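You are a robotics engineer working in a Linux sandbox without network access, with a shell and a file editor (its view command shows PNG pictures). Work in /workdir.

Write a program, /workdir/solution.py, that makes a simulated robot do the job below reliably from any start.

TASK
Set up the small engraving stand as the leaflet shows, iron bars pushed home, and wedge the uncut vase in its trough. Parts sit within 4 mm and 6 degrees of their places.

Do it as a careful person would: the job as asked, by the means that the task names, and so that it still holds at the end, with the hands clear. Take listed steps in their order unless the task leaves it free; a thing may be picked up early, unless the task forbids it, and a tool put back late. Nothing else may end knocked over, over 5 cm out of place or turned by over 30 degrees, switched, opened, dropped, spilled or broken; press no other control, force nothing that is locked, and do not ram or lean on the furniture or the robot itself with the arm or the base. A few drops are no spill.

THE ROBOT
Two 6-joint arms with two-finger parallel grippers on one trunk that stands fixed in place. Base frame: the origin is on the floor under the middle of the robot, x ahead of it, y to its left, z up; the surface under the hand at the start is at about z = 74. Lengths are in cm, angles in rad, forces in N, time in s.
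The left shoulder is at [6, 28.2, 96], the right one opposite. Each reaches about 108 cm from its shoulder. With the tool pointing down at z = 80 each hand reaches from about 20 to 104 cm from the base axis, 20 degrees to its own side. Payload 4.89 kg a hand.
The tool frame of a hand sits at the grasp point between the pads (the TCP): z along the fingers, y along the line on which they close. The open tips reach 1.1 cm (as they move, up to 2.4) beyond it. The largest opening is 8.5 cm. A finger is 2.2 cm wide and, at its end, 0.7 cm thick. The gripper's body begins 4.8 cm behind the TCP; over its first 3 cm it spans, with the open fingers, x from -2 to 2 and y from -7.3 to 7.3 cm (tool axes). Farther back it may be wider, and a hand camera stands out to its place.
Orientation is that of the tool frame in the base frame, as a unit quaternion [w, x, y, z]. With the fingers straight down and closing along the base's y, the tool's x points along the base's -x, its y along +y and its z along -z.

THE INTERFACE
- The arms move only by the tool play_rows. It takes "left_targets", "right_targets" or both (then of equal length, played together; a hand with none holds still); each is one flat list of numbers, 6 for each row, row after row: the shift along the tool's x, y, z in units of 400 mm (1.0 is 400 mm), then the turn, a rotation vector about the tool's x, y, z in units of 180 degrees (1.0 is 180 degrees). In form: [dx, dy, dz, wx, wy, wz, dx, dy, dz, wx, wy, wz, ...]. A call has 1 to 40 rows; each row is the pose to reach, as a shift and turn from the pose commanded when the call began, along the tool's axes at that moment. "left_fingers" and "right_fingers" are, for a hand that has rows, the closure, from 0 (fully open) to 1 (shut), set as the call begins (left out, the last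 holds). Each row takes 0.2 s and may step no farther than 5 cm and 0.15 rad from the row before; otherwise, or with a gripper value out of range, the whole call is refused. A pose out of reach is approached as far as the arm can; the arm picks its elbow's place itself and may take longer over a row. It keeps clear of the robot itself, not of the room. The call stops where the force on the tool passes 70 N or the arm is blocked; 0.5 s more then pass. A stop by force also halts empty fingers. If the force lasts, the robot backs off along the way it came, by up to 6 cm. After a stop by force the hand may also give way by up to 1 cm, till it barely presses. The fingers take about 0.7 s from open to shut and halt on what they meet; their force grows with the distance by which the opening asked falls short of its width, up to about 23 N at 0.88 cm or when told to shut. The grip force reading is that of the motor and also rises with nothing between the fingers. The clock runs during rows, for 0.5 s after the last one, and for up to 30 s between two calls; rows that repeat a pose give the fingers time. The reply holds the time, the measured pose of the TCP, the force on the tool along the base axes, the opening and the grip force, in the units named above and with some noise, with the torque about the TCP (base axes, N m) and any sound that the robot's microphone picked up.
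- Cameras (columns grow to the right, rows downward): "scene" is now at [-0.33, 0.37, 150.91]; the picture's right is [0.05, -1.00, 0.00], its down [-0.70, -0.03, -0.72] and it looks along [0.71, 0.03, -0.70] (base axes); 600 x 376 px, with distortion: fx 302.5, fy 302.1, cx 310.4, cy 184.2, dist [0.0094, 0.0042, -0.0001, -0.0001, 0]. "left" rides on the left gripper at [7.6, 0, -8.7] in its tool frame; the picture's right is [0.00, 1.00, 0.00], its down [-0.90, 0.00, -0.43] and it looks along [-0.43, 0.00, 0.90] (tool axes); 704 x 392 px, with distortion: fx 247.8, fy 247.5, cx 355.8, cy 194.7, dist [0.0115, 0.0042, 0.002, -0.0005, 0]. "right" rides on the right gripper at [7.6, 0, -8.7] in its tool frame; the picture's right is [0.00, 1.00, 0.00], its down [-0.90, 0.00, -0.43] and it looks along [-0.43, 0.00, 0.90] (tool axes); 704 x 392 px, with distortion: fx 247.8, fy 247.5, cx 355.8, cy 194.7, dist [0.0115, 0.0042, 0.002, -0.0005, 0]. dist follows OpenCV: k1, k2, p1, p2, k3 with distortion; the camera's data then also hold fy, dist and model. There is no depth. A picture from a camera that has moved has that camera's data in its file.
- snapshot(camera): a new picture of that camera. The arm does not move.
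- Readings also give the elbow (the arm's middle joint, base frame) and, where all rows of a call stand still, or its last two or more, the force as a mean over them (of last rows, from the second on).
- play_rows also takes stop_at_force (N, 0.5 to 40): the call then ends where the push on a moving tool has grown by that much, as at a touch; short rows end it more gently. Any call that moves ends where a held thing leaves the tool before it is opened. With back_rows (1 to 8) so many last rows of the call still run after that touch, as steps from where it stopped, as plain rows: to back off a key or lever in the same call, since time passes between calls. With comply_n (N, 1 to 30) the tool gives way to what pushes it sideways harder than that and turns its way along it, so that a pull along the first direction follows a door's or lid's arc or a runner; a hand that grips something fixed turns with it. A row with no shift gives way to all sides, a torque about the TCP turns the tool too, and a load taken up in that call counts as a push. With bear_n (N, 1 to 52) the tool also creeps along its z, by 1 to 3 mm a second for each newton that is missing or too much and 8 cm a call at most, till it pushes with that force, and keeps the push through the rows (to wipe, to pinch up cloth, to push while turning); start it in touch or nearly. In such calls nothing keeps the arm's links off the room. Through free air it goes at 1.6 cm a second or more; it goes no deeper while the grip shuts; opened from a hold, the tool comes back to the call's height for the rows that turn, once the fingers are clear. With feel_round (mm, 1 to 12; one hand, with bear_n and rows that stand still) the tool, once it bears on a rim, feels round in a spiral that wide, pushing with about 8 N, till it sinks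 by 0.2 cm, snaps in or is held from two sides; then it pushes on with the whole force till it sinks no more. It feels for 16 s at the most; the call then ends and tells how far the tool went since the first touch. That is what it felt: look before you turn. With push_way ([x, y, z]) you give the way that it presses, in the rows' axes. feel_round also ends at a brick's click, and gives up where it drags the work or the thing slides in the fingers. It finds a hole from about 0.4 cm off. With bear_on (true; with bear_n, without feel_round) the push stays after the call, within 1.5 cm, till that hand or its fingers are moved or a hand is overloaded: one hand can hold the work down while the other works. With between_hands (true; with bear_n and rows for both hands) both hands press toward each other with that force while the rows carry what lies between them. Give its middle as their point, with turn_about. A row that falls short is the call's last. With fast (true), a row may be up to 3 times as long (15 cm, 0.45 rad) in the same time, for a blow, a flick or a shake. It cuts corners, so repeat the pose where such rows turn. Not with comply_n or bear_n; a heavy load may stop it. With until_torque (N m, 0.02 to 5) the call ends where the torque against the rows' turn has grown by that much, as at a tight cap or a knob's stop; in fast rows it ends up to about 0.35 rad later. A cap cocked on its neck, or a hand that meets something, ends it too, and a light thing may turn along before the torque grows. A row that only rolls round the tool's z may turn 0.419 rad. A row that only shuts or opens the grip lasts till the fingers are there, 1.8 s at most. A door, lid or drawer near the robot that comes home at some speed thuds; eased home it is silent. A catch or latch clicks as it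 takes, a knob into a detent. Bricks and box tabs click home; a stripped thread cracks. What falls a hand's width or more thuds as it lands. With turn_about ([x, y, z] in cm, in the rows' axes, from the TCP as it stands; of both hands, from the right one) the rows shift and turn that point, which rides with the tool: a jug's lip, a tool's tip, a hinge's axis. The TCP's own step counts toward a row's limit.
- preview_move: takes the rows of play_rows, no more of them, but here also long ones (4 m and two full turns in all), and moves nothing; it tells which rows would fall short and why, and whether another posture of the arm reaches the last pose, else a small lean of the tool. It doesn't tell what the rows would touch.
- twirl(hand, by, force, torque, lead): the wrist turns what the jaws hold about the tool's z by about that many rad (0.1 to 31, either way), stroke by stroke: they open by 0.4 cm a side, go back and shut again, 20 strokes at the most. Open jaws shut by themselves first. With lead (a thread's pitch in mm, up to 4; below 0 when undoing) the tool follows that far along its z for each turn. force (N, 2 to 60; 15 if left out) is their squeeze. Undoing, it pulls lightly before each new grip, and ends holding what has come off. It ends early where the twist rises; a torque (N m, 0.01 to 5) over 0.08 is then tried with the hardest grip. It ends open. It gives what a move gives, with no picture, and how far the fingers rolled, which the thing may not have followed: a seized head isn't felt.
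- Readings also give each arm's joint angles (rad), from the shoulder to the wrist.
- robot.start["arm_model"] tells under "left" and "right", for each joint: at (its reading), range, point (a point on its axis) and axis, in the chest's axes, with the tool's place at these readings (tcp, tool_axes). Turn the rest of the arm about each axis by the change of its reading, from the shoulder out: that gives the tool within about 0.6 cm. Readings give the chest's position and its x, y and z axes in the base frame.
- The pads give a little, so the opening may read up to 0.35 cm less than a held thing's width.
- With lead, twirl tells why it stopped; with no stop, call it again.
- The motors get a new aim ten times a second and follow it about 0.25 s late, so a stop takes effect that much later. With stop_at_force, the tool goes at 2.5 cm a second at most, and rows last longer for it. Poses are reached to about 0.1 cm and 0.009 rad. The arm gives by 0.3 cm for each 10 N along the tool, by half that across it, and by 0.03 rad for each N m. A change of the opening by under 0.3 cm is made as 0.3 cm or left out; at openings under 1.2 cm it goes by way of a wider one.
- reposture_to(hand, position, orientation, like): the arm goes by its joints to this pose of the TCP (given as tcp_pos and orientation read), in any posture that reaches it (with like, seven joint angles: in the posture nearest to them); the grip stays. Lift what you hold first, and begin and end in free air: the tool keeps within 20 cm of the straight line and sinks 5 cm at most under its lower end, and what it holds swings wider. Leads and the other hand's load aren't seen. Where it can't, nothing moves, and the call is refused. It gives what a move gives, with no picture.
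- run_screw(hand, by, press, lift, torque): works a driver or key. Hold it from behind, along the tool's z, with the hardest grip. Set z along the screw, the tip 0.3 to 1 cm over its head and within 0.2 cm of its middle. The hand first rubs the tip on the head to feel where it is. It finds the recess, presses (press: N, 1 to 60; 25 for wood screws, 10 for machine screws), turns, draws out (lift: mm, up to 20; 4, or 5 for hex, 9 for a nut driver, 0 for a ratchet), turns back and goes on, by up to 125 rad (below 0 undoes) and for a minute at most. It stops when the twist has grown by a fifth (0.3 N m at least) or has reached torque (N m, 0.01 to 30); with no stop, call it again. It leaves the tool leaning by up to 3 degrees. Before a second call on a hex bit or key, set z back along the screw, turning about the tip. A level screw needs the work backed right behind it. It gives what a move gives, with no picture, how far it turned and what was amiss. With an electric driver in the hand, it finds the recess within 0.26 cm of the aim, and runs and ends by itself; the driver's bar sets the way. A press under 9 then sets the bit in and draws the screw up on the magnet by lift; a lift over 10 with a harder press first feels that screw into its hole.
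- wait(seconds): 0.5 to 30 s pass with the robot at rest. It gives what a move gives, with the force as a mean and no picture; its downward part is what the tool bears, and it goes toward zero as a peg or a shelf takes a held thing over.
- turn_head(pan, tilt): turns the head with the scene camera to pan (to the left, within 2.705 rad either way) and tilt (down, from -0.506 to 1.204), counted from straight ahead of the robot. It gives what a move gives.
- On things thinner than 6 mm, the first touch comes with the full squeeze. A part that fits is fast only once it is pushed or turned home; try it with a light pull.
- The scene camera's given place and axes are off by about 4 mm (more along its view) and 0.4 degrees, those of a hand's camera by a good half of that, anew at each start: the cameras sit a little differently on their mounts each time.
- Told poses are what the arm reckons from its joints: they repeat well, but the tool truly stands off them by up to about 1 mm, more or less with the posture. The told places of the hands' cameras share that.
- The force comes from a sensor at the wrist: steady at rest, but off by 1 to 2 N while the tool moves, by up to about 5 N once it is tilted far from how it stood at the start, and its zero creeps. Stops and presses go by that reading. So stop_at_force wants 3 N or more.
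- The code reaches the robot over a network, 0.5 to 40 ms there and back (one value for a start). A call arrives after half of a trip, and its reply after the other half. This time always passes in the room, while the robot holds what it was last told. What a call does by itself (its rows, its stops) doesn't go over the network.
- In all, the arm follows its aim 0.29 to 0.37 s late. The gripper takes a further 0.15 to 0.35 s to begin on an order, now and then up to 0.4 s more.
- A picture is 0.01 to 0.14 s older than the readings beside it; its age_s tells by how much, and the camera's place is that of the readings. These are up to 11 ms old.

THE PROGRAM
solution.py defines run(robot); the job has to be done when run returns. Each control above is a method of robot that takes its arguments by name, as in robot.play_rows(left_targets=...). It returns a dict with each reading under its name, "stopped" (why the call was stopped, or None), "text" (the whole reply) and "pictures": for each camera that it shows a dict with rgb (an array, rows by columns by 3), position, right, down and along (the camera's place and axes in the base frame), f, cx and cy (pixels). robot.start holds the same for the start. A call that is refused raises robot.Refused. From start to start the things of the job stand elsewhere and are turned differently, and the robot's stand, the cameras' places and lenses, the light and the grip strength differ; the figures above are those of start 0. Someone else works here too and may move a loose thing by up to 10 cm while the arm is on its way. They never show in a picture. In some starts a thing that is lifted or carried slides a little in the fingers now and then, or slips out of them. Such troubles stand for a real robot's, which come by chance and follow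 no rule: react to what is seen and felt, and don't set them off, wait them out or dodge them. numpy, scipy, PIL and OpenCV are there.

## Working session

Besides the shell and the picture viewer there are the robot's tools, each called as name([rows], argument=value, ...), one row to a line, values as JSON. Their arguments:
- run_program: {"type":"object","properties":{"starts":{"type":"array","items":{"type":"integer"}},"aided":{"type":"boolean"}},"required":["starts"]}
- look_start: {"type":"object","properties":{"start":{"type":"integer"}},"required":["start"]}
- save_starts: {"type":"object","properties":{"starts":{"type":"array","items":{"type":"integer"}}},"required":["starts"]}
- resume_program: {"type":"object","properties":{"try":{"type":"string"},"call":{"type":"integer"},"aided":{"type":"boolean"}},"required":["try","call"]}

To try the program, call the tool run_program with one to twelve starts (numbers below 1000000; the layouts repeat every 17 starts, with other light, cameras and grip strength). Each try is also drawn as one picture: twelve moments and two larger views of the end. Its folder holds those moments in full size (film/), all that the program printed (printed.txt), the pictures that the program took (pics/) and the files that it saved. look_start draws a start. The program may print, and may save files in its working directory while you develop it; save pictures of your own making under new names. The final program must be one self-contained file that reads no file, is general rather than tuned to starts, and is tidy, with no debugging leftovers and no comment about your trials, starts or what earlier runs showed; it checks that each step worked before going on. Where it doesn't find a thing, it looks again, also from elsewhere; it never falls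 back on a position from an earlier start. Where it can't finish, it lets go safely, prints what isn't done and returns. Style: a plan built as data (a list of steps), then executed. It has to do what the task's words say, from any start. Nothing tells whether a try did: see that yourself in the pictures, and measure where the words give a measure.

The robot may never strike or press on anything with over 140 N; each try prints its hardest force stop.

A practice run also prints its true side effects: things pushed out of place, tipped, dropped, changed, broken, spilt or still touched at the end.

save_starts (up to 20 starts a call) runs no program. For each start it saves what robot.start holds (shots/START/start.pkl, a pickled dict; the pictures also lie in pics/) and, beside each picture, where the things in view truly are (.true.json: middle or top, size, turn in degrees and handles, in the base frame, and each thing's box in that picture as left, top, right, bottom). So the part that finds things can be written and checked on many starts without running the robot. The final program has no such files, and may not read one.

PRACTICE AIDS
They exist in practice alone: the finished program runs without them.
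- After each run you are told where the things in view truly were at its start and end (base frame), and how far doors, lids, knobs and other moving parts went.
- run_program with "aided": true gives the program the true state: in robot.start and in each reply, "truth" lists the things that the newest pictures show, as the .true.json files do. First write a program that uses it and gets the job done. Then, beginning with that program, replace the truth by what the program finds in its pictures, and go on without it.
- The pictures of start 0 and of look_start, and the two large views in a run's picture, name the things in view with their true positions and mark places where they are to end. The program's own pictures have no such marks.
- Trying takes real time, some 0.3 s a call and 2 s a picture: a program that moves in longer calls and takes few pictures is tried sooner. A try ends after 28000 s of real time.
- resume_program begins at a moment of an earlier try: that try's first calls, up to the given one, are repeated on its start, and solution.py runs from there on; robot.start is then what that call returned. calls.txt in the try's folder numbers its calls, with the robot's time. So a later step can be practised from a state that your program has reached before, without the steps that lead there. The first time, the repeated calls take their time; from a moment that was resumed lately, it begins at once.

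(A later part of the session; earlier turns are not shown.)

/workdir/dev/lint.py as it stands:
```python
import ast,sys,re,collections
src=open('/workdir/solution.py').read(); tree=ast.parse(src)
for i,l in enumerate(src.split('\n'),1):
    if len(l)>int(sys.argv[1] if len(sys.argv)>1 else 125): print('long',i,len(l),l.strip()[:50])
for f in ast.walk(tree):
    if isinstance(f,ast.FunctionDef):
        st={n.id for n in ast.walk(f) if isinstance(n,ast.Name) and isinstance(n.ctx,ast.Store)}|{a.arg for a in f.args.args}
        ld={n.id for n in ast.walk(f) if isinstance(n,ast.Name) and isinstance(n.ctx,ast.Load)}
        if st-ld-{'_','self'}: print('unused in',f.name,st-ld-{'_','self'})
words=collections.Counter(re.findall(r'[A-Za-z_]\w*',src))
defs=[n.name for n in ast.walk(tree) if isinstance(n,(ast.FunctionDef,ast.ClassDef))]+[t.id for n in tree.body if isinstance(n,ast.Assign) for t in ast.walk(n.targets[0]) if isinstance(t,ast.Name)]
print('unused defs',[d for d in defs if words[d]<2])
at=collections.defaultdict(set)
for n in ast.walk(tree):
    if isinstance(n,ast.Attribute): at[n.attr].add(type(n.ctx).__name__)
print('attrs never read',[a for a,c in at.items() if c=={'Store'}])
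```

```bash
cd /workdir && ls && wc -l solution.py src/*.py && python dev/lint.py 125
```

```text
dev
pics
runs
shots
solution.py
src
start0
  2019 solution.py
   176 src/a_geometry.py
   189 src/b_shapes.py
   321 src/c_views.py
   158 src/d_arms.py
   225 src/e_finding.py
   219 src/f_planning.py
   128 src/g_rig.py
   230 src/h_job.py
   407 src/i_work.py
  4072 total
long 206 145 inside, outside = spread(points[distance < max(-0.
long 322 126 rests=(-Z, -X), twins=[turn(Z, a) @ turn(X, b) for
long 334 129 (13.6, 0, 2.1, Z, 1.05), (8.5, 0, -2.1, -Z, 0.5), 
long 363 126 "floor": Shape(of("iron", [block((-50, -21.8), 80,
long 509 126 planes = (solid.normals[i] @ local[:3, :3] @ np.li
long 511 128 slopes = planes[:, 0] * columns.astype(np.float32)
long 512 132 meets = (solid.offsets[i] - solid.normals[i] @ loc
long 597 127 self.fitting = np.where(self.contour[:, None], 0.1
long 888 127 distance = plane[2, 0] * np.arange(self.size[0]) +
long 986 142 if rays[0] @ body.pose[:3, :3] @ normal > 0.35 and
long 1038 126 poses = poses[(taken.distance(place(poses, shape.t
long 1091 126 "vase": [(spin(Z, roll) @ X, 5.0, [(0, 0, -2.2)], 
long 1101 130 frames = np.concatenate([make_pose(np.c_[side, sig
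long 1103 133 poses = np.concatenate([moved(frames, middle) @ sh
long 1205 127 """Rows up from where the hand is, and rows on acr
long 1240 127 return self.first_clear(tools, np.where(merit > 0.
long 1310 128 blocks = [place(self.base.pose, FURNITURE) if self
long 1505 129 choices += [(cost, hand, tool) for cost, tool in i
long 1559 130 views = self.round_views([(self.base.position + (x
long 1565 136 freedoms = {body: freedom(0.5, 0.02, 0.05, 5) if b
long 1855 130 covering = [part for part in self.loose() if solid
unused defs ['run']
attrs never read []
```

```bash
cd /workdir && sed -n 1,520p solution.py
```

```text
"""Sets up the small engraving stand as its leaflet shows and wedges the uncut vase in the trough.

The parts are found by matching their shapes to pictures from the hand cameras.
Grips and paths are planned against what was found, and every step is checked by eye and by touch.
Lengths are in cm, forces in N, and a pose is a 4 x 4 matrix in the base frame.
"""
import contextlib
import itertools
from dataclasses import dataclass
from functools import cache, cached_property

import cv2
import numpy as np
from scipy import ndimage
from scipy.spatial.transform import Rotation

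TABLE = 74.0
X, Y, Z = np.eye(3)


class Trouble(Exception):
    """A step did not go as it should."""


# ---------------------------------------------------------------- poses


def make_pose(rotation=np.eye(3), position=(0, 0, 0)):
    rotation, position = np.asarray(rotation, float), np.asarray(position, float)
    pose = np.zeros(np.broadcast_shapes(rotation.shape[:-2], position.shape[:-1]) + (4, 4))
    pose[..., :3, :3], pose[..., :3, 3], pose[..., 3, 3] = rotation, position, 1
    return pose


def shift(x=0.0, y=0.0, z=0.0):
    return make_pose(position=(x, y, z))


def spin(axis, radians):
    """Rotation matrices about one axis, for one angle or an array of them."""
    radians = np.asarray(radians, float)[..., None, None]
    cross = np.cross(np.eye(3), axis)
    return np.eye(3) + np.sin(radians) * cross + (1 - np.cos(radians)) * (cross @ cross)


def turn(axis, degrees):
    return make_pose(spin(axis, np.radians(degrees)))


def inverse(pose):
    return np.linalg.inv(pose)


def place(pose, points):
    """Points of a frame in its parent's axes; a stack of poses gives a stack of point sets."""
    return points @ np.swapaxes(pose[..., :3, :3], -1, -2) + pose[..., None, :3, 3]


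def moved(pose, vector):
    return make_pose(pose[..., :3, :3], pose[..., :3, 3] + vector)


def nudged(pose, step):
    """The pose shifted by step[:3] and turned about its origin by step[3:], in the parent's axes."""
    return make_pose(Rotation.from_rotvec(step[..., 3:]).as_matrix() @ pose[:3, :3], pose[:3, 3] + step[..., :3])


def difference(pose, origin):
    """The step that nudges origin into pose."""
    rotation = Rotation.from_matrix(pose[:3, :3] @ origin[:3, :3].T).as_rotvec()
    return np.r_[pose[:3, 3] - origin[:3, 3], rotation]


def apart(a, b):
    """Distance and angle in degrees between two poses."""
    step = difference(a, b)
    return np.linalg.norm(step[:3]), np.degrees(np.linalg.norm(step[3:]))


def unit(vectors):
    return vectors / np.maximum(np.linalg.norm(vectors, axis=-1, keepdims=True), 1e-9)


def dot(a, b):
    return (a * b).sum(-1)


def grid(*axes):
    return np.stack(np.meshgrid(*axes, indexing="ij"), -1)


BALL = 1.08 * unit(np.array([corner for corner in itertools.product((-1, 0, 1), repeat=3) if any(corner)], float))


def spread(points, count):
    """Some of the points, each as far as can be from those before it."""
    distance, chosen = np.linalg.norm(points - points.mean(0), axis=1), []
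    for _ in range(count):
        chosen.append(points[distance.argmax()])
        distance = np.minimum(distance if len(chosen) > 1 else np.inf, np.linalg.norm(points - chosen[-1], axis=1))
    return np.array(chosen)


def climb(score, size, rounds=5, count=400):
    """Random search for the best step, in units of its expected size; score takes a stack of steps."""
    rng, best = np.random.default_rng(0), np.zeros((1, size))
    for width in 0.55 ** np.arange(rounds):
        steps = np.r_[best, best[rng.integers(len(best), size=count)] + width * rng.normal(size=(count, size))]
        scores = score(steps)
        best = steps[np.argsort(-scores)[:5]]
    return best[0], scores.max()


# ---------------------------------------------------------------- blocks

FACES = [(0, 1, 2, 3), (4, 5, 6, 7), (0, 1, 5, 4), (3, 2, 6, 7), (0, 3, 7, 4), (1, 2, 6, 5)]
EDGES = [(sorted(set(FACES[f]) & set(FACES[g])), f, g)
         for f, g in itertools.combinations(range(6), 2) if f // 2 != g // 2]


def block(x, y, z, top_x=None, top_y=None):
    """The corners of a box, tapered if its top differs. A range is (low, high) or a half width."""
    def level(xs, ys, height):
        (x0, x1), (y0, y1) = [r if isinstance(r, tuple) else (-r, r) for r in (xs, ys)]
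        return [(x0, y0, height), (x1, y0, height), (x1, y1, height), (x0, y1, height)]
    return np.array(level(x, y, z[0]) + level(top_x or x, top_y or y, z[1]), float)


def surface_points(blocks, spacing):
    """Points all over the faces of some blocks."""
    points = []
    for a, b, c, d in np.reshape(np.array(blocks)[:, FACES], (-1, 4, 3)):
        along, across = [int(np.linalg.norm(corner - a) / spacing) + 2 for corner in (b, d)]
        points.append(np.linspace(np.linspace(a, b, along), np.linspace(d, c, along), across).reshape(-1, 3))
    return np.unique(np.concatenate(points).round(3), axis=0)


class Solid:
    """A union of blocks."""

    def __init__(self, corners):
        self.corners = np.reshape(corners, (-1, 8, 3)).astype(float)
        faces = self.corners[:, FACES]
        normals = unit(np.cross(faces[:, :, 2] - faces[:, :, 0], faces[:, :, 3] - faces[:, :, 1]))
        middles = faces.mean(2)
        self.normals = normals * np.sign(dot(normals, middles - self.corners.mean(1)[:, None]))[..., None]
        self.offsets = dot(self.normals, middles)
        self.low, self.high = self.corners.min(1), self.corners.max(1)

    def distance(self, points, reach=3.0):
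        """How far each point is from the solid (negative inside), up to reach."""
        flat = points.reshape(-1, 3).T.copy()
        result = np.full(flat.shape[1], float(reach))
        low, high = self.low - reach, self.high + reach
        for i in np.flatnonzero((low < flat.max(1, initial=-1e9)).all(1) & (high > flat.min(1, initial=1e9)).all(1)):
            near = np.flatnonzero((flat[1] > low[i, 1]) & (flat[1] < high[i, 1]) & (flat[2] < high[i, 2]))
            heights = self.normals[i] @ flat[:, near] - self.offsets[i][:, None]
            slabs = np.maximum(heights[::2], heights[1::2])
            outside = np.sqrt((np.maximum(slabs, 0) ** 2).sum(0))
            result[near] = np.minimum(result[near], outside + np.minimum(slabs.max(0), 0))
        return result.reshape(points.shape[:-1])

    def hides(self, points, eye, swell=0.0):
        """Whether the solid, grown by swell, is in the way from each point to the eye."""
        hidden = np.zeros(len(points), bool)
        if not len(points):
            return hidden
        low, high = np.minimum(points.min(0), eye) - 1, np.maximum(points.max(0), eye) + 1
        for i in np.flatnonzero((self.low < high).all(1) & (self.high > low).all(1)):
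            start = self.normals[i] @ points.T - self.offsets[i][:, None] - swell
            end = (self.normals[i] @ eye - self.offsets[i] - swell)[:, None]
            crossing = start / np.where(start == end, 1e-9, start - end)
            enter = np.where(start > 0, np.where(end > 0, 2, crossing), 0).max(0)
            leave = np.where((start <= 0) & (end > 0), crossing, 1).min(0)
            hidden |= enter < leave
        return hidden


# ---------------------------------------------------------------- shapes


class Shape:
    """A thing made of blocks, each of some material, with holes cut in it.

    It can rest with any of the directions in rests downward. It is the same after any of the turns in twins,
    and looks much the same after those in flips, but for its pits: dark spots, each a point, a normal and a radius.
    """
    swell = -0.04

    def __init__(self, pieces, holes=(), rests=(-Z,), twins=(np.eye(4),), flips=(), pits=(), rounding=0.0, spacing=0.45):
        self.rests, self.twins, self.flips, self.pits = unit(np.array(rests, float)), np.array(twins), flips, pits
        self.materials = [material for material, _ in pieces]
        self.solid = Solid([corners for _, corners in pieces])
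        self.holes = Solid(holes) if len(holes) else None
        self.points = surface_points(self.solid.corners, max(1.5, 2 * spacing))
        self.rounding, self.spacing = rounding, spacing
        self.radius = np.linalg.norm(self.points - (self.points.min(0) + self.points.max(0)) / 2, axis=1).max()
        self.edges = self.find_edges()

    @cached_property
    def template(self):
        """Points spread through the inside, their materials, and points in the air just around it."""
        low, high = self.solid.low.min(0), self.solid.high.max(0)
        points = np.random.default_rng(0).uniform(low - 1.2, high + 1.2, (30000, 3))
        distance = self.solid.distance(points)
        inside, outside = spread(points[distance < max(-0.2, 0.5 * distance.min())], 100), spread(points[(distance > 0.5) & (distance < 1)], 100)
        return inside, self.material_at(inside, cut=False), outside

    def material_at(self, points, cut=True):
        """The name of the material at each point, empty where there is air."""
        names = np.full(len(points), "", object)
        for material, corners in zip(self.materials, self.solid.corners):
            names[Solid(corners).distance(points) < 0] = material
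        if self.holes and cut:
            names[self.holes.distance(points) < 0] = ""
        return names

    def find_edges(self):
        """Rows of point, tangent and both face normals along the edges that show."""
        rows = []
        for solid in filter(None, (self.solid, self.holes)):
            for corners, normals in zip(solid.corners, solid.normals):
                for (i, j), f, g in EDGES:
                    length = np.linalg.norm(corners[j] - corners[i])
                    count = int(length / self.spacing) if length > 0.8 else 0
                    for share in np.linspace(0.3 / length, 1 - 0.3 / length, count):
                        rows.append([corners[i] + share * (corners[j] - corners[i]),
                                     unit(corners[j] - corners[i]), normals[f], normals[g]])
        rows = np.array(rows)
        signs = np.array([(1, 1), (1, -1), (-1, -1), (-1, 1)])
        around = np.array([self.material_at(rows[:, 0] + 0.06 * (a * rows[:, 2] + b * rows[:, 3])) for a, b in signs])
        filled = (around != "").T
        count, mixed = filled.sum(1), np.array([len(set(names)) > 2 for names in around.T])
        facing = np.where((count == 1)[:, None], -signs[filled.argmax(1)], signs[filled.argmin(1)])
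        surface = unit(((-filled.astype(int) @ signs)[:, :, None] * rows[:, 2:]).sum(1))
        rows[:, 2:] = np.where((count == 2)[:, None, None], surface[:, None], rows[:, 2:] * facing[:, :, None])
        keep = (count == 1) | ((count < 4) & mixed)
        self.convex = (count == 1)[keep]
        self.sunk = self.holes.distance(rows[keep, 0]) < 0.01 if self.holes else np.zeros(keep.sum(), bool)
        return rows[keep]

    def outline(self, eye):
        """Points and tangents of the edges seen from an eye in the shape's frame, and which lie on its contour."""
        points, tangents, first, second = np.moveaxis(self.edges, 1, 0)
        rays = unit(eye - points)
        facing = np.sort([dot(rays, first), dot(rays, second)], 0)
        contour = self.convex & (facing[0] < 0.05) & ~self.sunk
        seen = np.where(contour | self.sunk, facing[1] > 0.1, facing[0] > 0.15)
        outward = unit(first + second)
        across = unit(np.cross(tangents, rays))
        across *= np.sign(dot(across, outward))[:, None]
        bulge = np.where(contour[:, None], across, outward) - first - second
        points = points + self.rounding * self.convex[:, None] * bulge
        seen &= ~self.solid.hides(points + 0.02 * outward + 0.3 * rays, eye, self.swell)
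        return points[seen], np.cross(rays, across)[seen], across[seen], contour[seen]


class Lathed(Shape):
    """A thing turned about its z axis, given by sections of (z, radius) points, each of some material, and by its rims."""

    def __init__(self, sections, rims, **options):
        self.rims = rims
        self.spans = [(material, *low, *high) for material, profile in sections for low, high in zip(profile, profile[1:])]
        self.ends = np.array([self.spans[0][1] * Z, self.spans[-1][3] * Z])
        self.swell = -0.2 * max(radius for _, radius, _ in rims)
        half = np.array([(0, -1.12), (0.97, -0.56), (0.97, 0.56), (0, 1.12)])
        super().__init__([(material, np.r_[np.c_[side * r0 * half, [z0] * 4], np.c_[side * r1 * half, [z1] * 4]])
                          for material, z0, r0, z1, r1 in self.spans for side in (1, -1)],
                         twins=turn(Z, np.arange(0, 360, 15)), **options)

    def find_edges(self):
        """Rows of z, radius and slope along the profile."""
        return np.array([(z0 + share * (z1 - z0), r0 + share * (r1 - r0), (r1 - r0) / (z1 - z0))
                         for _, z0, r0, z1, r1 in self.spans for count in [max(1, int((z1 - z0) / self.spacing))]
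                         for share in (np.arange(count) + 0.5) / count])

    def outline(self, eye):
        z, radius, slope = self.edges.T
        cosine = (radius + slope * (eye[2] - z)) / np.hypot(*eye[:2])
        z, radius, slope, cosine = [np.tile(a[np.abs(cosine) < 0.95], 2) for a in (z, radius, slope, cosine)]
        angle = np.arctan2(eye[1], eye[0]) + np.arccos(cosine) * np.repeat((1, -1), len(z) // 2)
        radial = np.c_[np.cos(angle), np.sin(angle), 0 * angle]
        points, across = [radius[:, None] * radial + z[:, None] * Z], [unit(radial - slope[:, None] * Z)]
        contour = [np.ones(len(z), bool)]
        for z, radius, side in self.rims:
            angle = np.linspace(0, 2 * np.pi, max(16, int(12 * radius)), endpoint=False)
            radial = np.c_[np.cos(angle), np.sin(angle), 0 * angle]
            rim = radius * radial + z * Z
            rays = unit(eye - rim)
            facing = np.sort([dot(rays, radial), side * rays[:, 2]], 0)
            normal = unit(np.cross(np.cross(Z, radial), rays))
            normal *= np.sign(dot(normal, radial + side * Z))[:, None]
            seen = (facing[1] > 0.05) & (facing[0] < 0.2)
            points, across, contour = points + [rim[seen]], across + [normal[seen]], contour + [seen[seen]]
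        points, across, contour = map(np.concatenate, (points, across, contour))
        seen = ~self.solid.hides(points, eye, self.swell)
        return points[seen], np.cross(unit(eye - points), across)[seen], across[seen], contour[seen]


def tenon(x, y, shoulder, end):
    """The two blocks of a light tenon with its chamfered end."""
    chamfer = end - 0.25 * np.sign(end - shoulder)
    inset = [(r[0] + 0.25, r[1] - 0.25) if isinstance(r, tuple) else r - 0.25 for r in (x, y)]
    return [block(x, y, (shoulder, chamfer)), block(x, y, (chamfer, end), *inset)]


def around(middle, half):
    return (middle - half, middle + half)


def of(material, blocks):
    return [(material, corners) for corners in blocks]


HALF_TURNS = [np.eye(4), turn(Z, 180)]
MORTISES = [(x, y) for x in (4.5, -4.5) for y in (8.5, -8.5)]

SHAPES = {
    "base": Shape([("walnut", block(7.0, 12.5, (0, 2.8))), ("white", block((-6.8, -4.6), 3.6, (2.6, 2.8)))],
                  [block(around(x, 0.85), around(y, 0.85), (1.0, 2.8)) for x, y in MORTISES]),
    "leg": Shape([("walnut", block(1.4, 1.4, (-4, 4)))] + of("pine", tenon(0.8, 0.8, 4, 5.6) + tenon(0.8, 0.8, -4, -5.6)),
                 rests=(-Z, -X), twins=[turn(Z, a) @ turn(X, b) for a in (0, 90, 180, 270) for b in (0, 180)], rounding=0.15),
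    "bearer": Shape(of("walnut", [block(1.6, 6.2, (-2.7, -0.3)), block(1.6, (2.9, 6.2), (-0.3, 2.4)),
                                  block(1.6, (-6.2, -2.9), (-0.3, 2.4)),
                                  block(1.6, (2.9, 6.2), (2.4, 2.7), top_y=(3.2, 6.2)),
                                  block(1.6, (-6.2, -2.9), (2.4, 2.7), top_y=(-6.2, -3.2))])
                    + [("pine", block(0.38, 0.38, (-0.3, 0.7)))],
                    [block(0.85, around(y, 0.85), (-2.7, -1)) for y in (4.5, -4.5)],
                    rests=(-Z, Z, X, Y), twins=HALF_TURNS, rounding=0.05),
    "plank": Shape([("pine", block(15.6, 2.8, (-2.1, 2.1)))],
                   [block(around(x, 0.75), 1.05, (0.2, 2.1)) for x in (13.6, -13.6)],
                   rests=(-Z, Z, Y, X), twins=HALF_TURNS, flips=[turn(X, 180)],
                   pits=[((side * x, y, z), normal, radius) for side in (1, -1) for x, y, z, normal, radius in (
                       (13.6, 0, 2.1, Z, 1.05), (8.5, 0, -2.1, -Z, 0.5), (8.5, 2.8, -0.4, Y, 0.6), (8.5, -2.8, -0.4, -Y, 0.6))]),
    "bar": Lathed([("iron", [(-8.75, 0.5), (-4.3, 0.5)]), ("iron", [(-4.3, 0.8), (-3.9, 0.8)]),
                   ("iron", [(-3.9, 0.5), (8.25, 0.5), (8.75, 0.25)])],
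                  [(-8.75, 0.5, -1), (-4.3, 0.8, -1), (-3.9, 0.8, 1), (8.75, 0.25, 1)],
                  rests=[(0, -1, 0.025)], flips=[turn(Y, 180)]),
    "cleat": Shape([("walnut", block(1.2, 2.4, (-1.5, 3.3)))] + of("pine", tenon(0.7, 1.0, -1.5, -3.3)),
                   rests=(-Z, Z, X, Y), twins=HALF_TURNS, flips=[shift(z=1.8) @ turn(X, 180)], rounding=0.15),
    "wedge": Shape([("red", block((-1.4, 0.4), 1.4, (-2.6, 4.4), top_x=1.4))]
                   + of("red", tenon((-1.1, 0.3), 1.0, -2.6, -4.4)),
                   rests=(-X, (7, 0, -1), Y, -Y, Z, -Z), rounding=0.05,
                   flips=[shift(-0.31) @ turn(unit(Z + X / 14), 180) @ shift(0.31), shift(-0.8) @ turn(Z, 180)]),
    "vase": Lathed([("gold", [(-12.05, 2.85), (-11.55, 2.85)]),
                    ("black", [(-11.55, 2.6), (-10.9, 2.05), (-10.1, 1.72), (2, 2.85), (2.8, 2.7), (3.6, 2.2)]),
                    ("gold", [(3.6, 2.2), (4.25, 2.0)]), ("black", [(4.25, 1.75), (5.3, 1.3), (6.75, 1.2)]),
                    ("gold", [(6.75, 1.58), (7.9, 1.58)]),
                    ("black", [(7.9, 1.17), (9.5, 1.2), (10.8, 1.7), (11.6, 2.6), (12.05, 2.9)])],
                   [(-12.0, 2.8, -1), (-11.55, 2.8, 1), (3.65, 2.15, -1), (4.15, 2.05, 1), (6.88, 1.47, -1),
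                    (7.78, 1.47, 1), (11.65, 2.85, -1), (12.0, 2.85, 1)], rests=(-Y, -Z, Z)),
    "leaflet": Shape([("white", block((-9.6, -9.3), 21, (0, 26.5), top_x=(-0.2, 0.1)))], spacing=1.5),
    "leg rack": Shape([("beige", block((3.7, 7.3), (17.8, 40.2), (0, 1.95)))],
                      [block(around(5.5, 0.9), around(y, 0.9), (0.3, 1.95)) for y in (20, 26, 32, 38)], spacing=0.6),
    "small rack": Shape([("beige", block((-2.2, 10.2), (-22.9, -18.9), (0, 2.15)))],
                        [block(around(x, 1.1), around(-20.95, 0.8), (0.3, 2.15)) for x in (0.2, 7.8)], spacing=0.6),
    "tray": Shape(of("beige", [block((-15.8, -3.0), (24.3, 33.7), (0, 0.5)), block((-4.0, -3.0), (24.3, 33.7), (0.5, 1.8)),
                               block((-15.8, -14.8), (24.3, 33.7), (0.5, 1.8))]), spacing=0.6),
    "cradle": Shape([("beige", block((-16.5, 8.5), (-42.8, -36.2), (0, 0.5))),
                     ("black", block((-16.5, -14.5), (-42.8, -36.2), (0.5, 2.2))),
                     ("black", block((6.5, 8.5), (-42.8, -36.2), (0.5, 2.2)))], spacing=0.6),
    "bolts": Shape(of("iron", [block(0.9, (12.5, 14.3), (0, 0.7)), block(0.9, (-14.3, -12.5), (0, 0.7))])),
    "floor": Shape(of("iron", [block((-50, -21.8), 80, (-1, -0.5)), block((-21.8, 50), (-80, -65), (-1, -0.5))]), spacing=20),
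}
FIXTURES = ("leg rack", "small rack", "tray", "cradle", "bolts", "floor")


# ---------------------------------------------------------------- pictures

CONTRAST = np.array([[1 / 3, 1 / 3, 1 / 3], [3, -3, 0], [1, 1, -2]], np.float32)

# Mean and spread of log brightness, log red/green and log green/blue, all relative to the table.
MATERIALS = {
    "table": ((0.0, 0.0, 0.0), (0.3, 0.011, 0.016)),
    "shade": ((-0.8, -0.003, 0.012), (0.4, 0.018, 0.028)),
    "white": ((0.38, 0.028, -0.015), (0.13, 0.013, 0.028)),
    "beige": ((-0.25, 0.078, 0.055), (0.4, 0.014, 0.024)),
    "iron": ((-0.45, 0.038, 0.005), (0.28, 0.013, 0.02)),
    "walnut": ((-0.6, 0.175, 0.15), (0.38, 0.024, 0.036)),
    "pine": ((-0.05, 0.2, 0.25), (0.3, 0.025, 0.035)),
    "red": ((-0.45, 0.44, 0.15), (0.35, 0.07, 0.07)),
    "gold": ((-0.5, 0.17, 0.48), (0.45, 0.07, 0.13)),
    "black": ((-1.25, 0.03, 0.08), (0.25, 0.06, 0.07)),
}
MATERIAL = {name: index for index, name in enumerate(MATERIALS)}
OTHER_COLOURS = 0.3
# What else a material may look like, by gloss, grain, print or shadow.
MAY_LOOK_LIKE = {
    "table": {"shade": 1, "white": 0.7, "black": 0.4, "iron": 0.15},
    "white": {"beige": 0.6, "walnut": 0.5, "pine": 0.5, "iron": 0.4, "black": 0.4, "red": 0.4, "table": 0.1},
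    "beige": {"black": 0.5, "iron": 0.3, "walnut": 0.1},
    "iron": {"white": 0.5, "black": 0.4, "beige": 0.1, "shade": 0.5},
    "walnut": {"pine": 0.55, "black": 0.5, "gold": 0.4, "other": 0.4},
    "pine": {"walnut": 0.55, "gold": 0.5, "other": 0.4},
    "red": {"walnut": 0.1, "black": 0.1},
    "gold": {"pine": 0.6, "other": 0.5, "walnut": 0.4, "white": 0.3, "black": 0.2},
    "black": {"iron": 0.7, "other": 0.7, "gold": 0.4, "white": 0.5, "beige": 0.4, "walnut": 0.4, "pine": 0.3, "shade": 0.3},
}
LIKENESS = np.array([[1 if look == name else MAY_LOOK_LIKE.get(name, {}).get(look, 0) for look in [*MATERIALS, "other"]]
                     for name in MATERIALS], np.float32)


def materials_of(colours):
    """The chance of each material, and last of anything else, for colours given in units of the table's."""
    red, green, blue = np.moveaxis(np.log(colours + 0.1), -1, 0)
    features = (red + green + blue) / 3, red - green, green - blue
    odds = []
    for means, spreads in MATERIALS.values():
        distance = sum(((f - mean) / spread) ** 2 for f, mean, spread in zip(features, means, spreads))
        odds.append(((1 + distance / 7) ** 5 * float(16 * np.prod(spreads))) ** -1)
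    odds = np.stack(odds + [np.full_like(red, OTHER_COLOURS)], -1)
    return odds / odds.sum(-1, keepdims=True)


def camera_pose(picture):
    axes = np.array([picture[key] for key in ("right", "down", "along")], float).T
    return make_pose(Rotation.from_matrix(axes).as_matrix(), picture["position"])


class Camera:
    """What has been learnt about a camera: how it truly sits on its mount, and the colour it gives the table."""

    def __init__(self, name):
        self.name, self.mount, self.white = name, np.eye(4), None


class View:
    """A picture freed of lens distortion, with its camera's pose and the pixels that the robot leaves clear."""

    def __init__(self, camera, picture, robot_hulls):
        self.camera, self.robot_hulls, self.slip = camera, robot_hulls, np.eye(4)
        self.told = camera_pose(picture)
        self.lens = np.array([[picture["f"], 0, picture["cx"]],
                              [0, picture.get("fy", picture["f"]), picture["cy"]], [0, 0, 1]], float)
        self.size = picture["rgb"].shape[1::-1]
        columns, rows = cv2.initUndistortRectifyMap(self.lens, np.array(picture.get("dist", [0] * 5), float),
                                                    None, self.lens, self.size, cv2.CV_32FC1)
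        self.rgb = cv2.remap(np.ascontiguousarray(picture["rgb"]), columns, rows, cv2.INTER_CUBIC,
                             borderMode=cv2.BORDER_REPLICATE)
        self.framed = (columns > 3) & (columns < self.size[0] - 4) & (rows > 3) & (rows < self.size[1] - 4)
        self.refresh()

    def refresh(self):
        self.locate()
        self.clear = self.framed & ~self.cover(self.robot_hulls, 4)

    def locate(self):
        self.pose = self.told @ self.camera.mount @ self.slip
        self.eye = self.pose[:3, 3]

    def project(self, points):
        """Pixels and depths of points."""
        local = (points - self.eye) @ self.pose[:3, :3]
        depth = np.maximum(local[..., 2], 0.05)
        return local[..., :2] / depth[..., None] * self.lens.diagonal()[:2] + self.lens[:2, 2], depth

    def cover(self, hulls, border=0):
        """The pixels covered by some convex point sets."""
        mask = np.zeros(self.size[::-1], np.uint8)
        for points in hulls:
            pixels, depth = self.project(points)
            if depth.max() > 1:
                hull = cv2.convexHull(np.round(8 * pixels.clip(-3e4, 3e4)).astype(np.int32))
                cv2.fillConvexPoly(mask, hull, 1, shift=3)
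        return cv2.dilate(mask, np.ones((2 * border + 1,) * 2, np.uint8)) > 0

    def shows(self, points):
        pixels, depth = self.project(points)
        column, row = np.moveaxis(np.round(pixels).clip(0, np.subtract(self.size, 1)).astype(int), -1, 0)
        return self.clear[row, column] & (depth > 3)

    def samples(self, points):
        """Those of some points that are in view, each with the logarithm of its pixel."""
        points = points[self.shows(points)]
        column, row = self.project(points)[0].round().astype(int).T
        return np.c_[points, np.log(self.rgb[row, column] + 1.0)]

    def colours(self, pixels):
        """The colours at an array of pixel rows, in units of the table's."""
        columns, rows = np.moveaxis(pixels.astype(np.float32), -1, 0)
        return cv2.remap(self.smooth, columns, rows, cv2.INTER_LINEAR, borderMode=cv2.BORDER_REPLICATE)

    @cached_property
    def smooth(self):
        pixels = grid(*(np.linspace(0, size, 24) for size in self.size), [1])[:, :, 0].swapaxes(0, 1)
        rays = pixels @ (self.pose[:3, :3] @ np.linalg.inv(self.lens)).T
        slants = np.maximum(-rays[..., 2:], np.linalg.norm(rays[..., :2], axis=-1, keepdims=True))
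        white = np.exp(light_terms(self.eye + rays * (self.eye[2] - TABLE) / slants) @ self.camera.white)
        return cv2.GaussianBlur(self.rgb / cv2.resize(white.astype(np.float32), self.size), (0, 0), 0.7)

    @cached_property
    def evidence(self):
        """How well each pixel suits each material, from 0 to 255."""
        return (materials_of(self.smooth) @ (255 * LIKENESS.T)).astype(np.uint8)

    def suits(self, material, where=np.s_[:]):
        """How well pixels suit the materials that a rendering gives them."""
        return np.take_along_axis(self.evidence[where], material[where][..., None], -1)[..., 0] / np.float32(255)

    def render(self, bodies):
        """The depth of the nearest of the bodies at each pixel, and its material."""
        depth, material = np.full(self.size[::-1], 1e3, np.float32), np.zeros(self.size[::-1], np.uint8)
        for body in bodies:
            solid, local = body.shape.solid, inverse(body.pose) @ self.pose
            pixels, depths = self.project(body.corners)
            for i, name in enumerate(body.shape.materials):
                (left, top), (right, bottom) = np.clip([pixels[i].min(0), pixels[i].max(0) + 1], 0, self.size).astype(int)
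                if left < right and top < bottom and depths[i].max() > 1:
                    planes = (solid.normals[i] @ local[:3, :3] @ np.linalg.inv(self.lens)).astype(np.float32)[..., None, None]
                    rows, columns = np.ogrid[top:bottom, left:right]
                    slopes = planes[:, 0] * columns.astype(np.float32) + (planes[:, 1] * rows.astype(np.float32) + planes[:, 2])
                    meets = (solid.offsets[i] - solid.normals[i] @ local[:3, 3]).astype(np.float32)[:, None, None] / (slopes + 1e-9)
                    enter, leave = np.where(slopes < 0, meets, 0).max(0), np.where(slopes < 0, 1e3, meets).min(0)
                    window = np.s_[top:bottom, left:right]
                    hit = (enter < leave) & (enter < depth[window] + 0.01)
                    depth[window][hit], material[window][hit] = enter[hit], MATERIAL[name]
        return depth, material


def light_terms(points):
```

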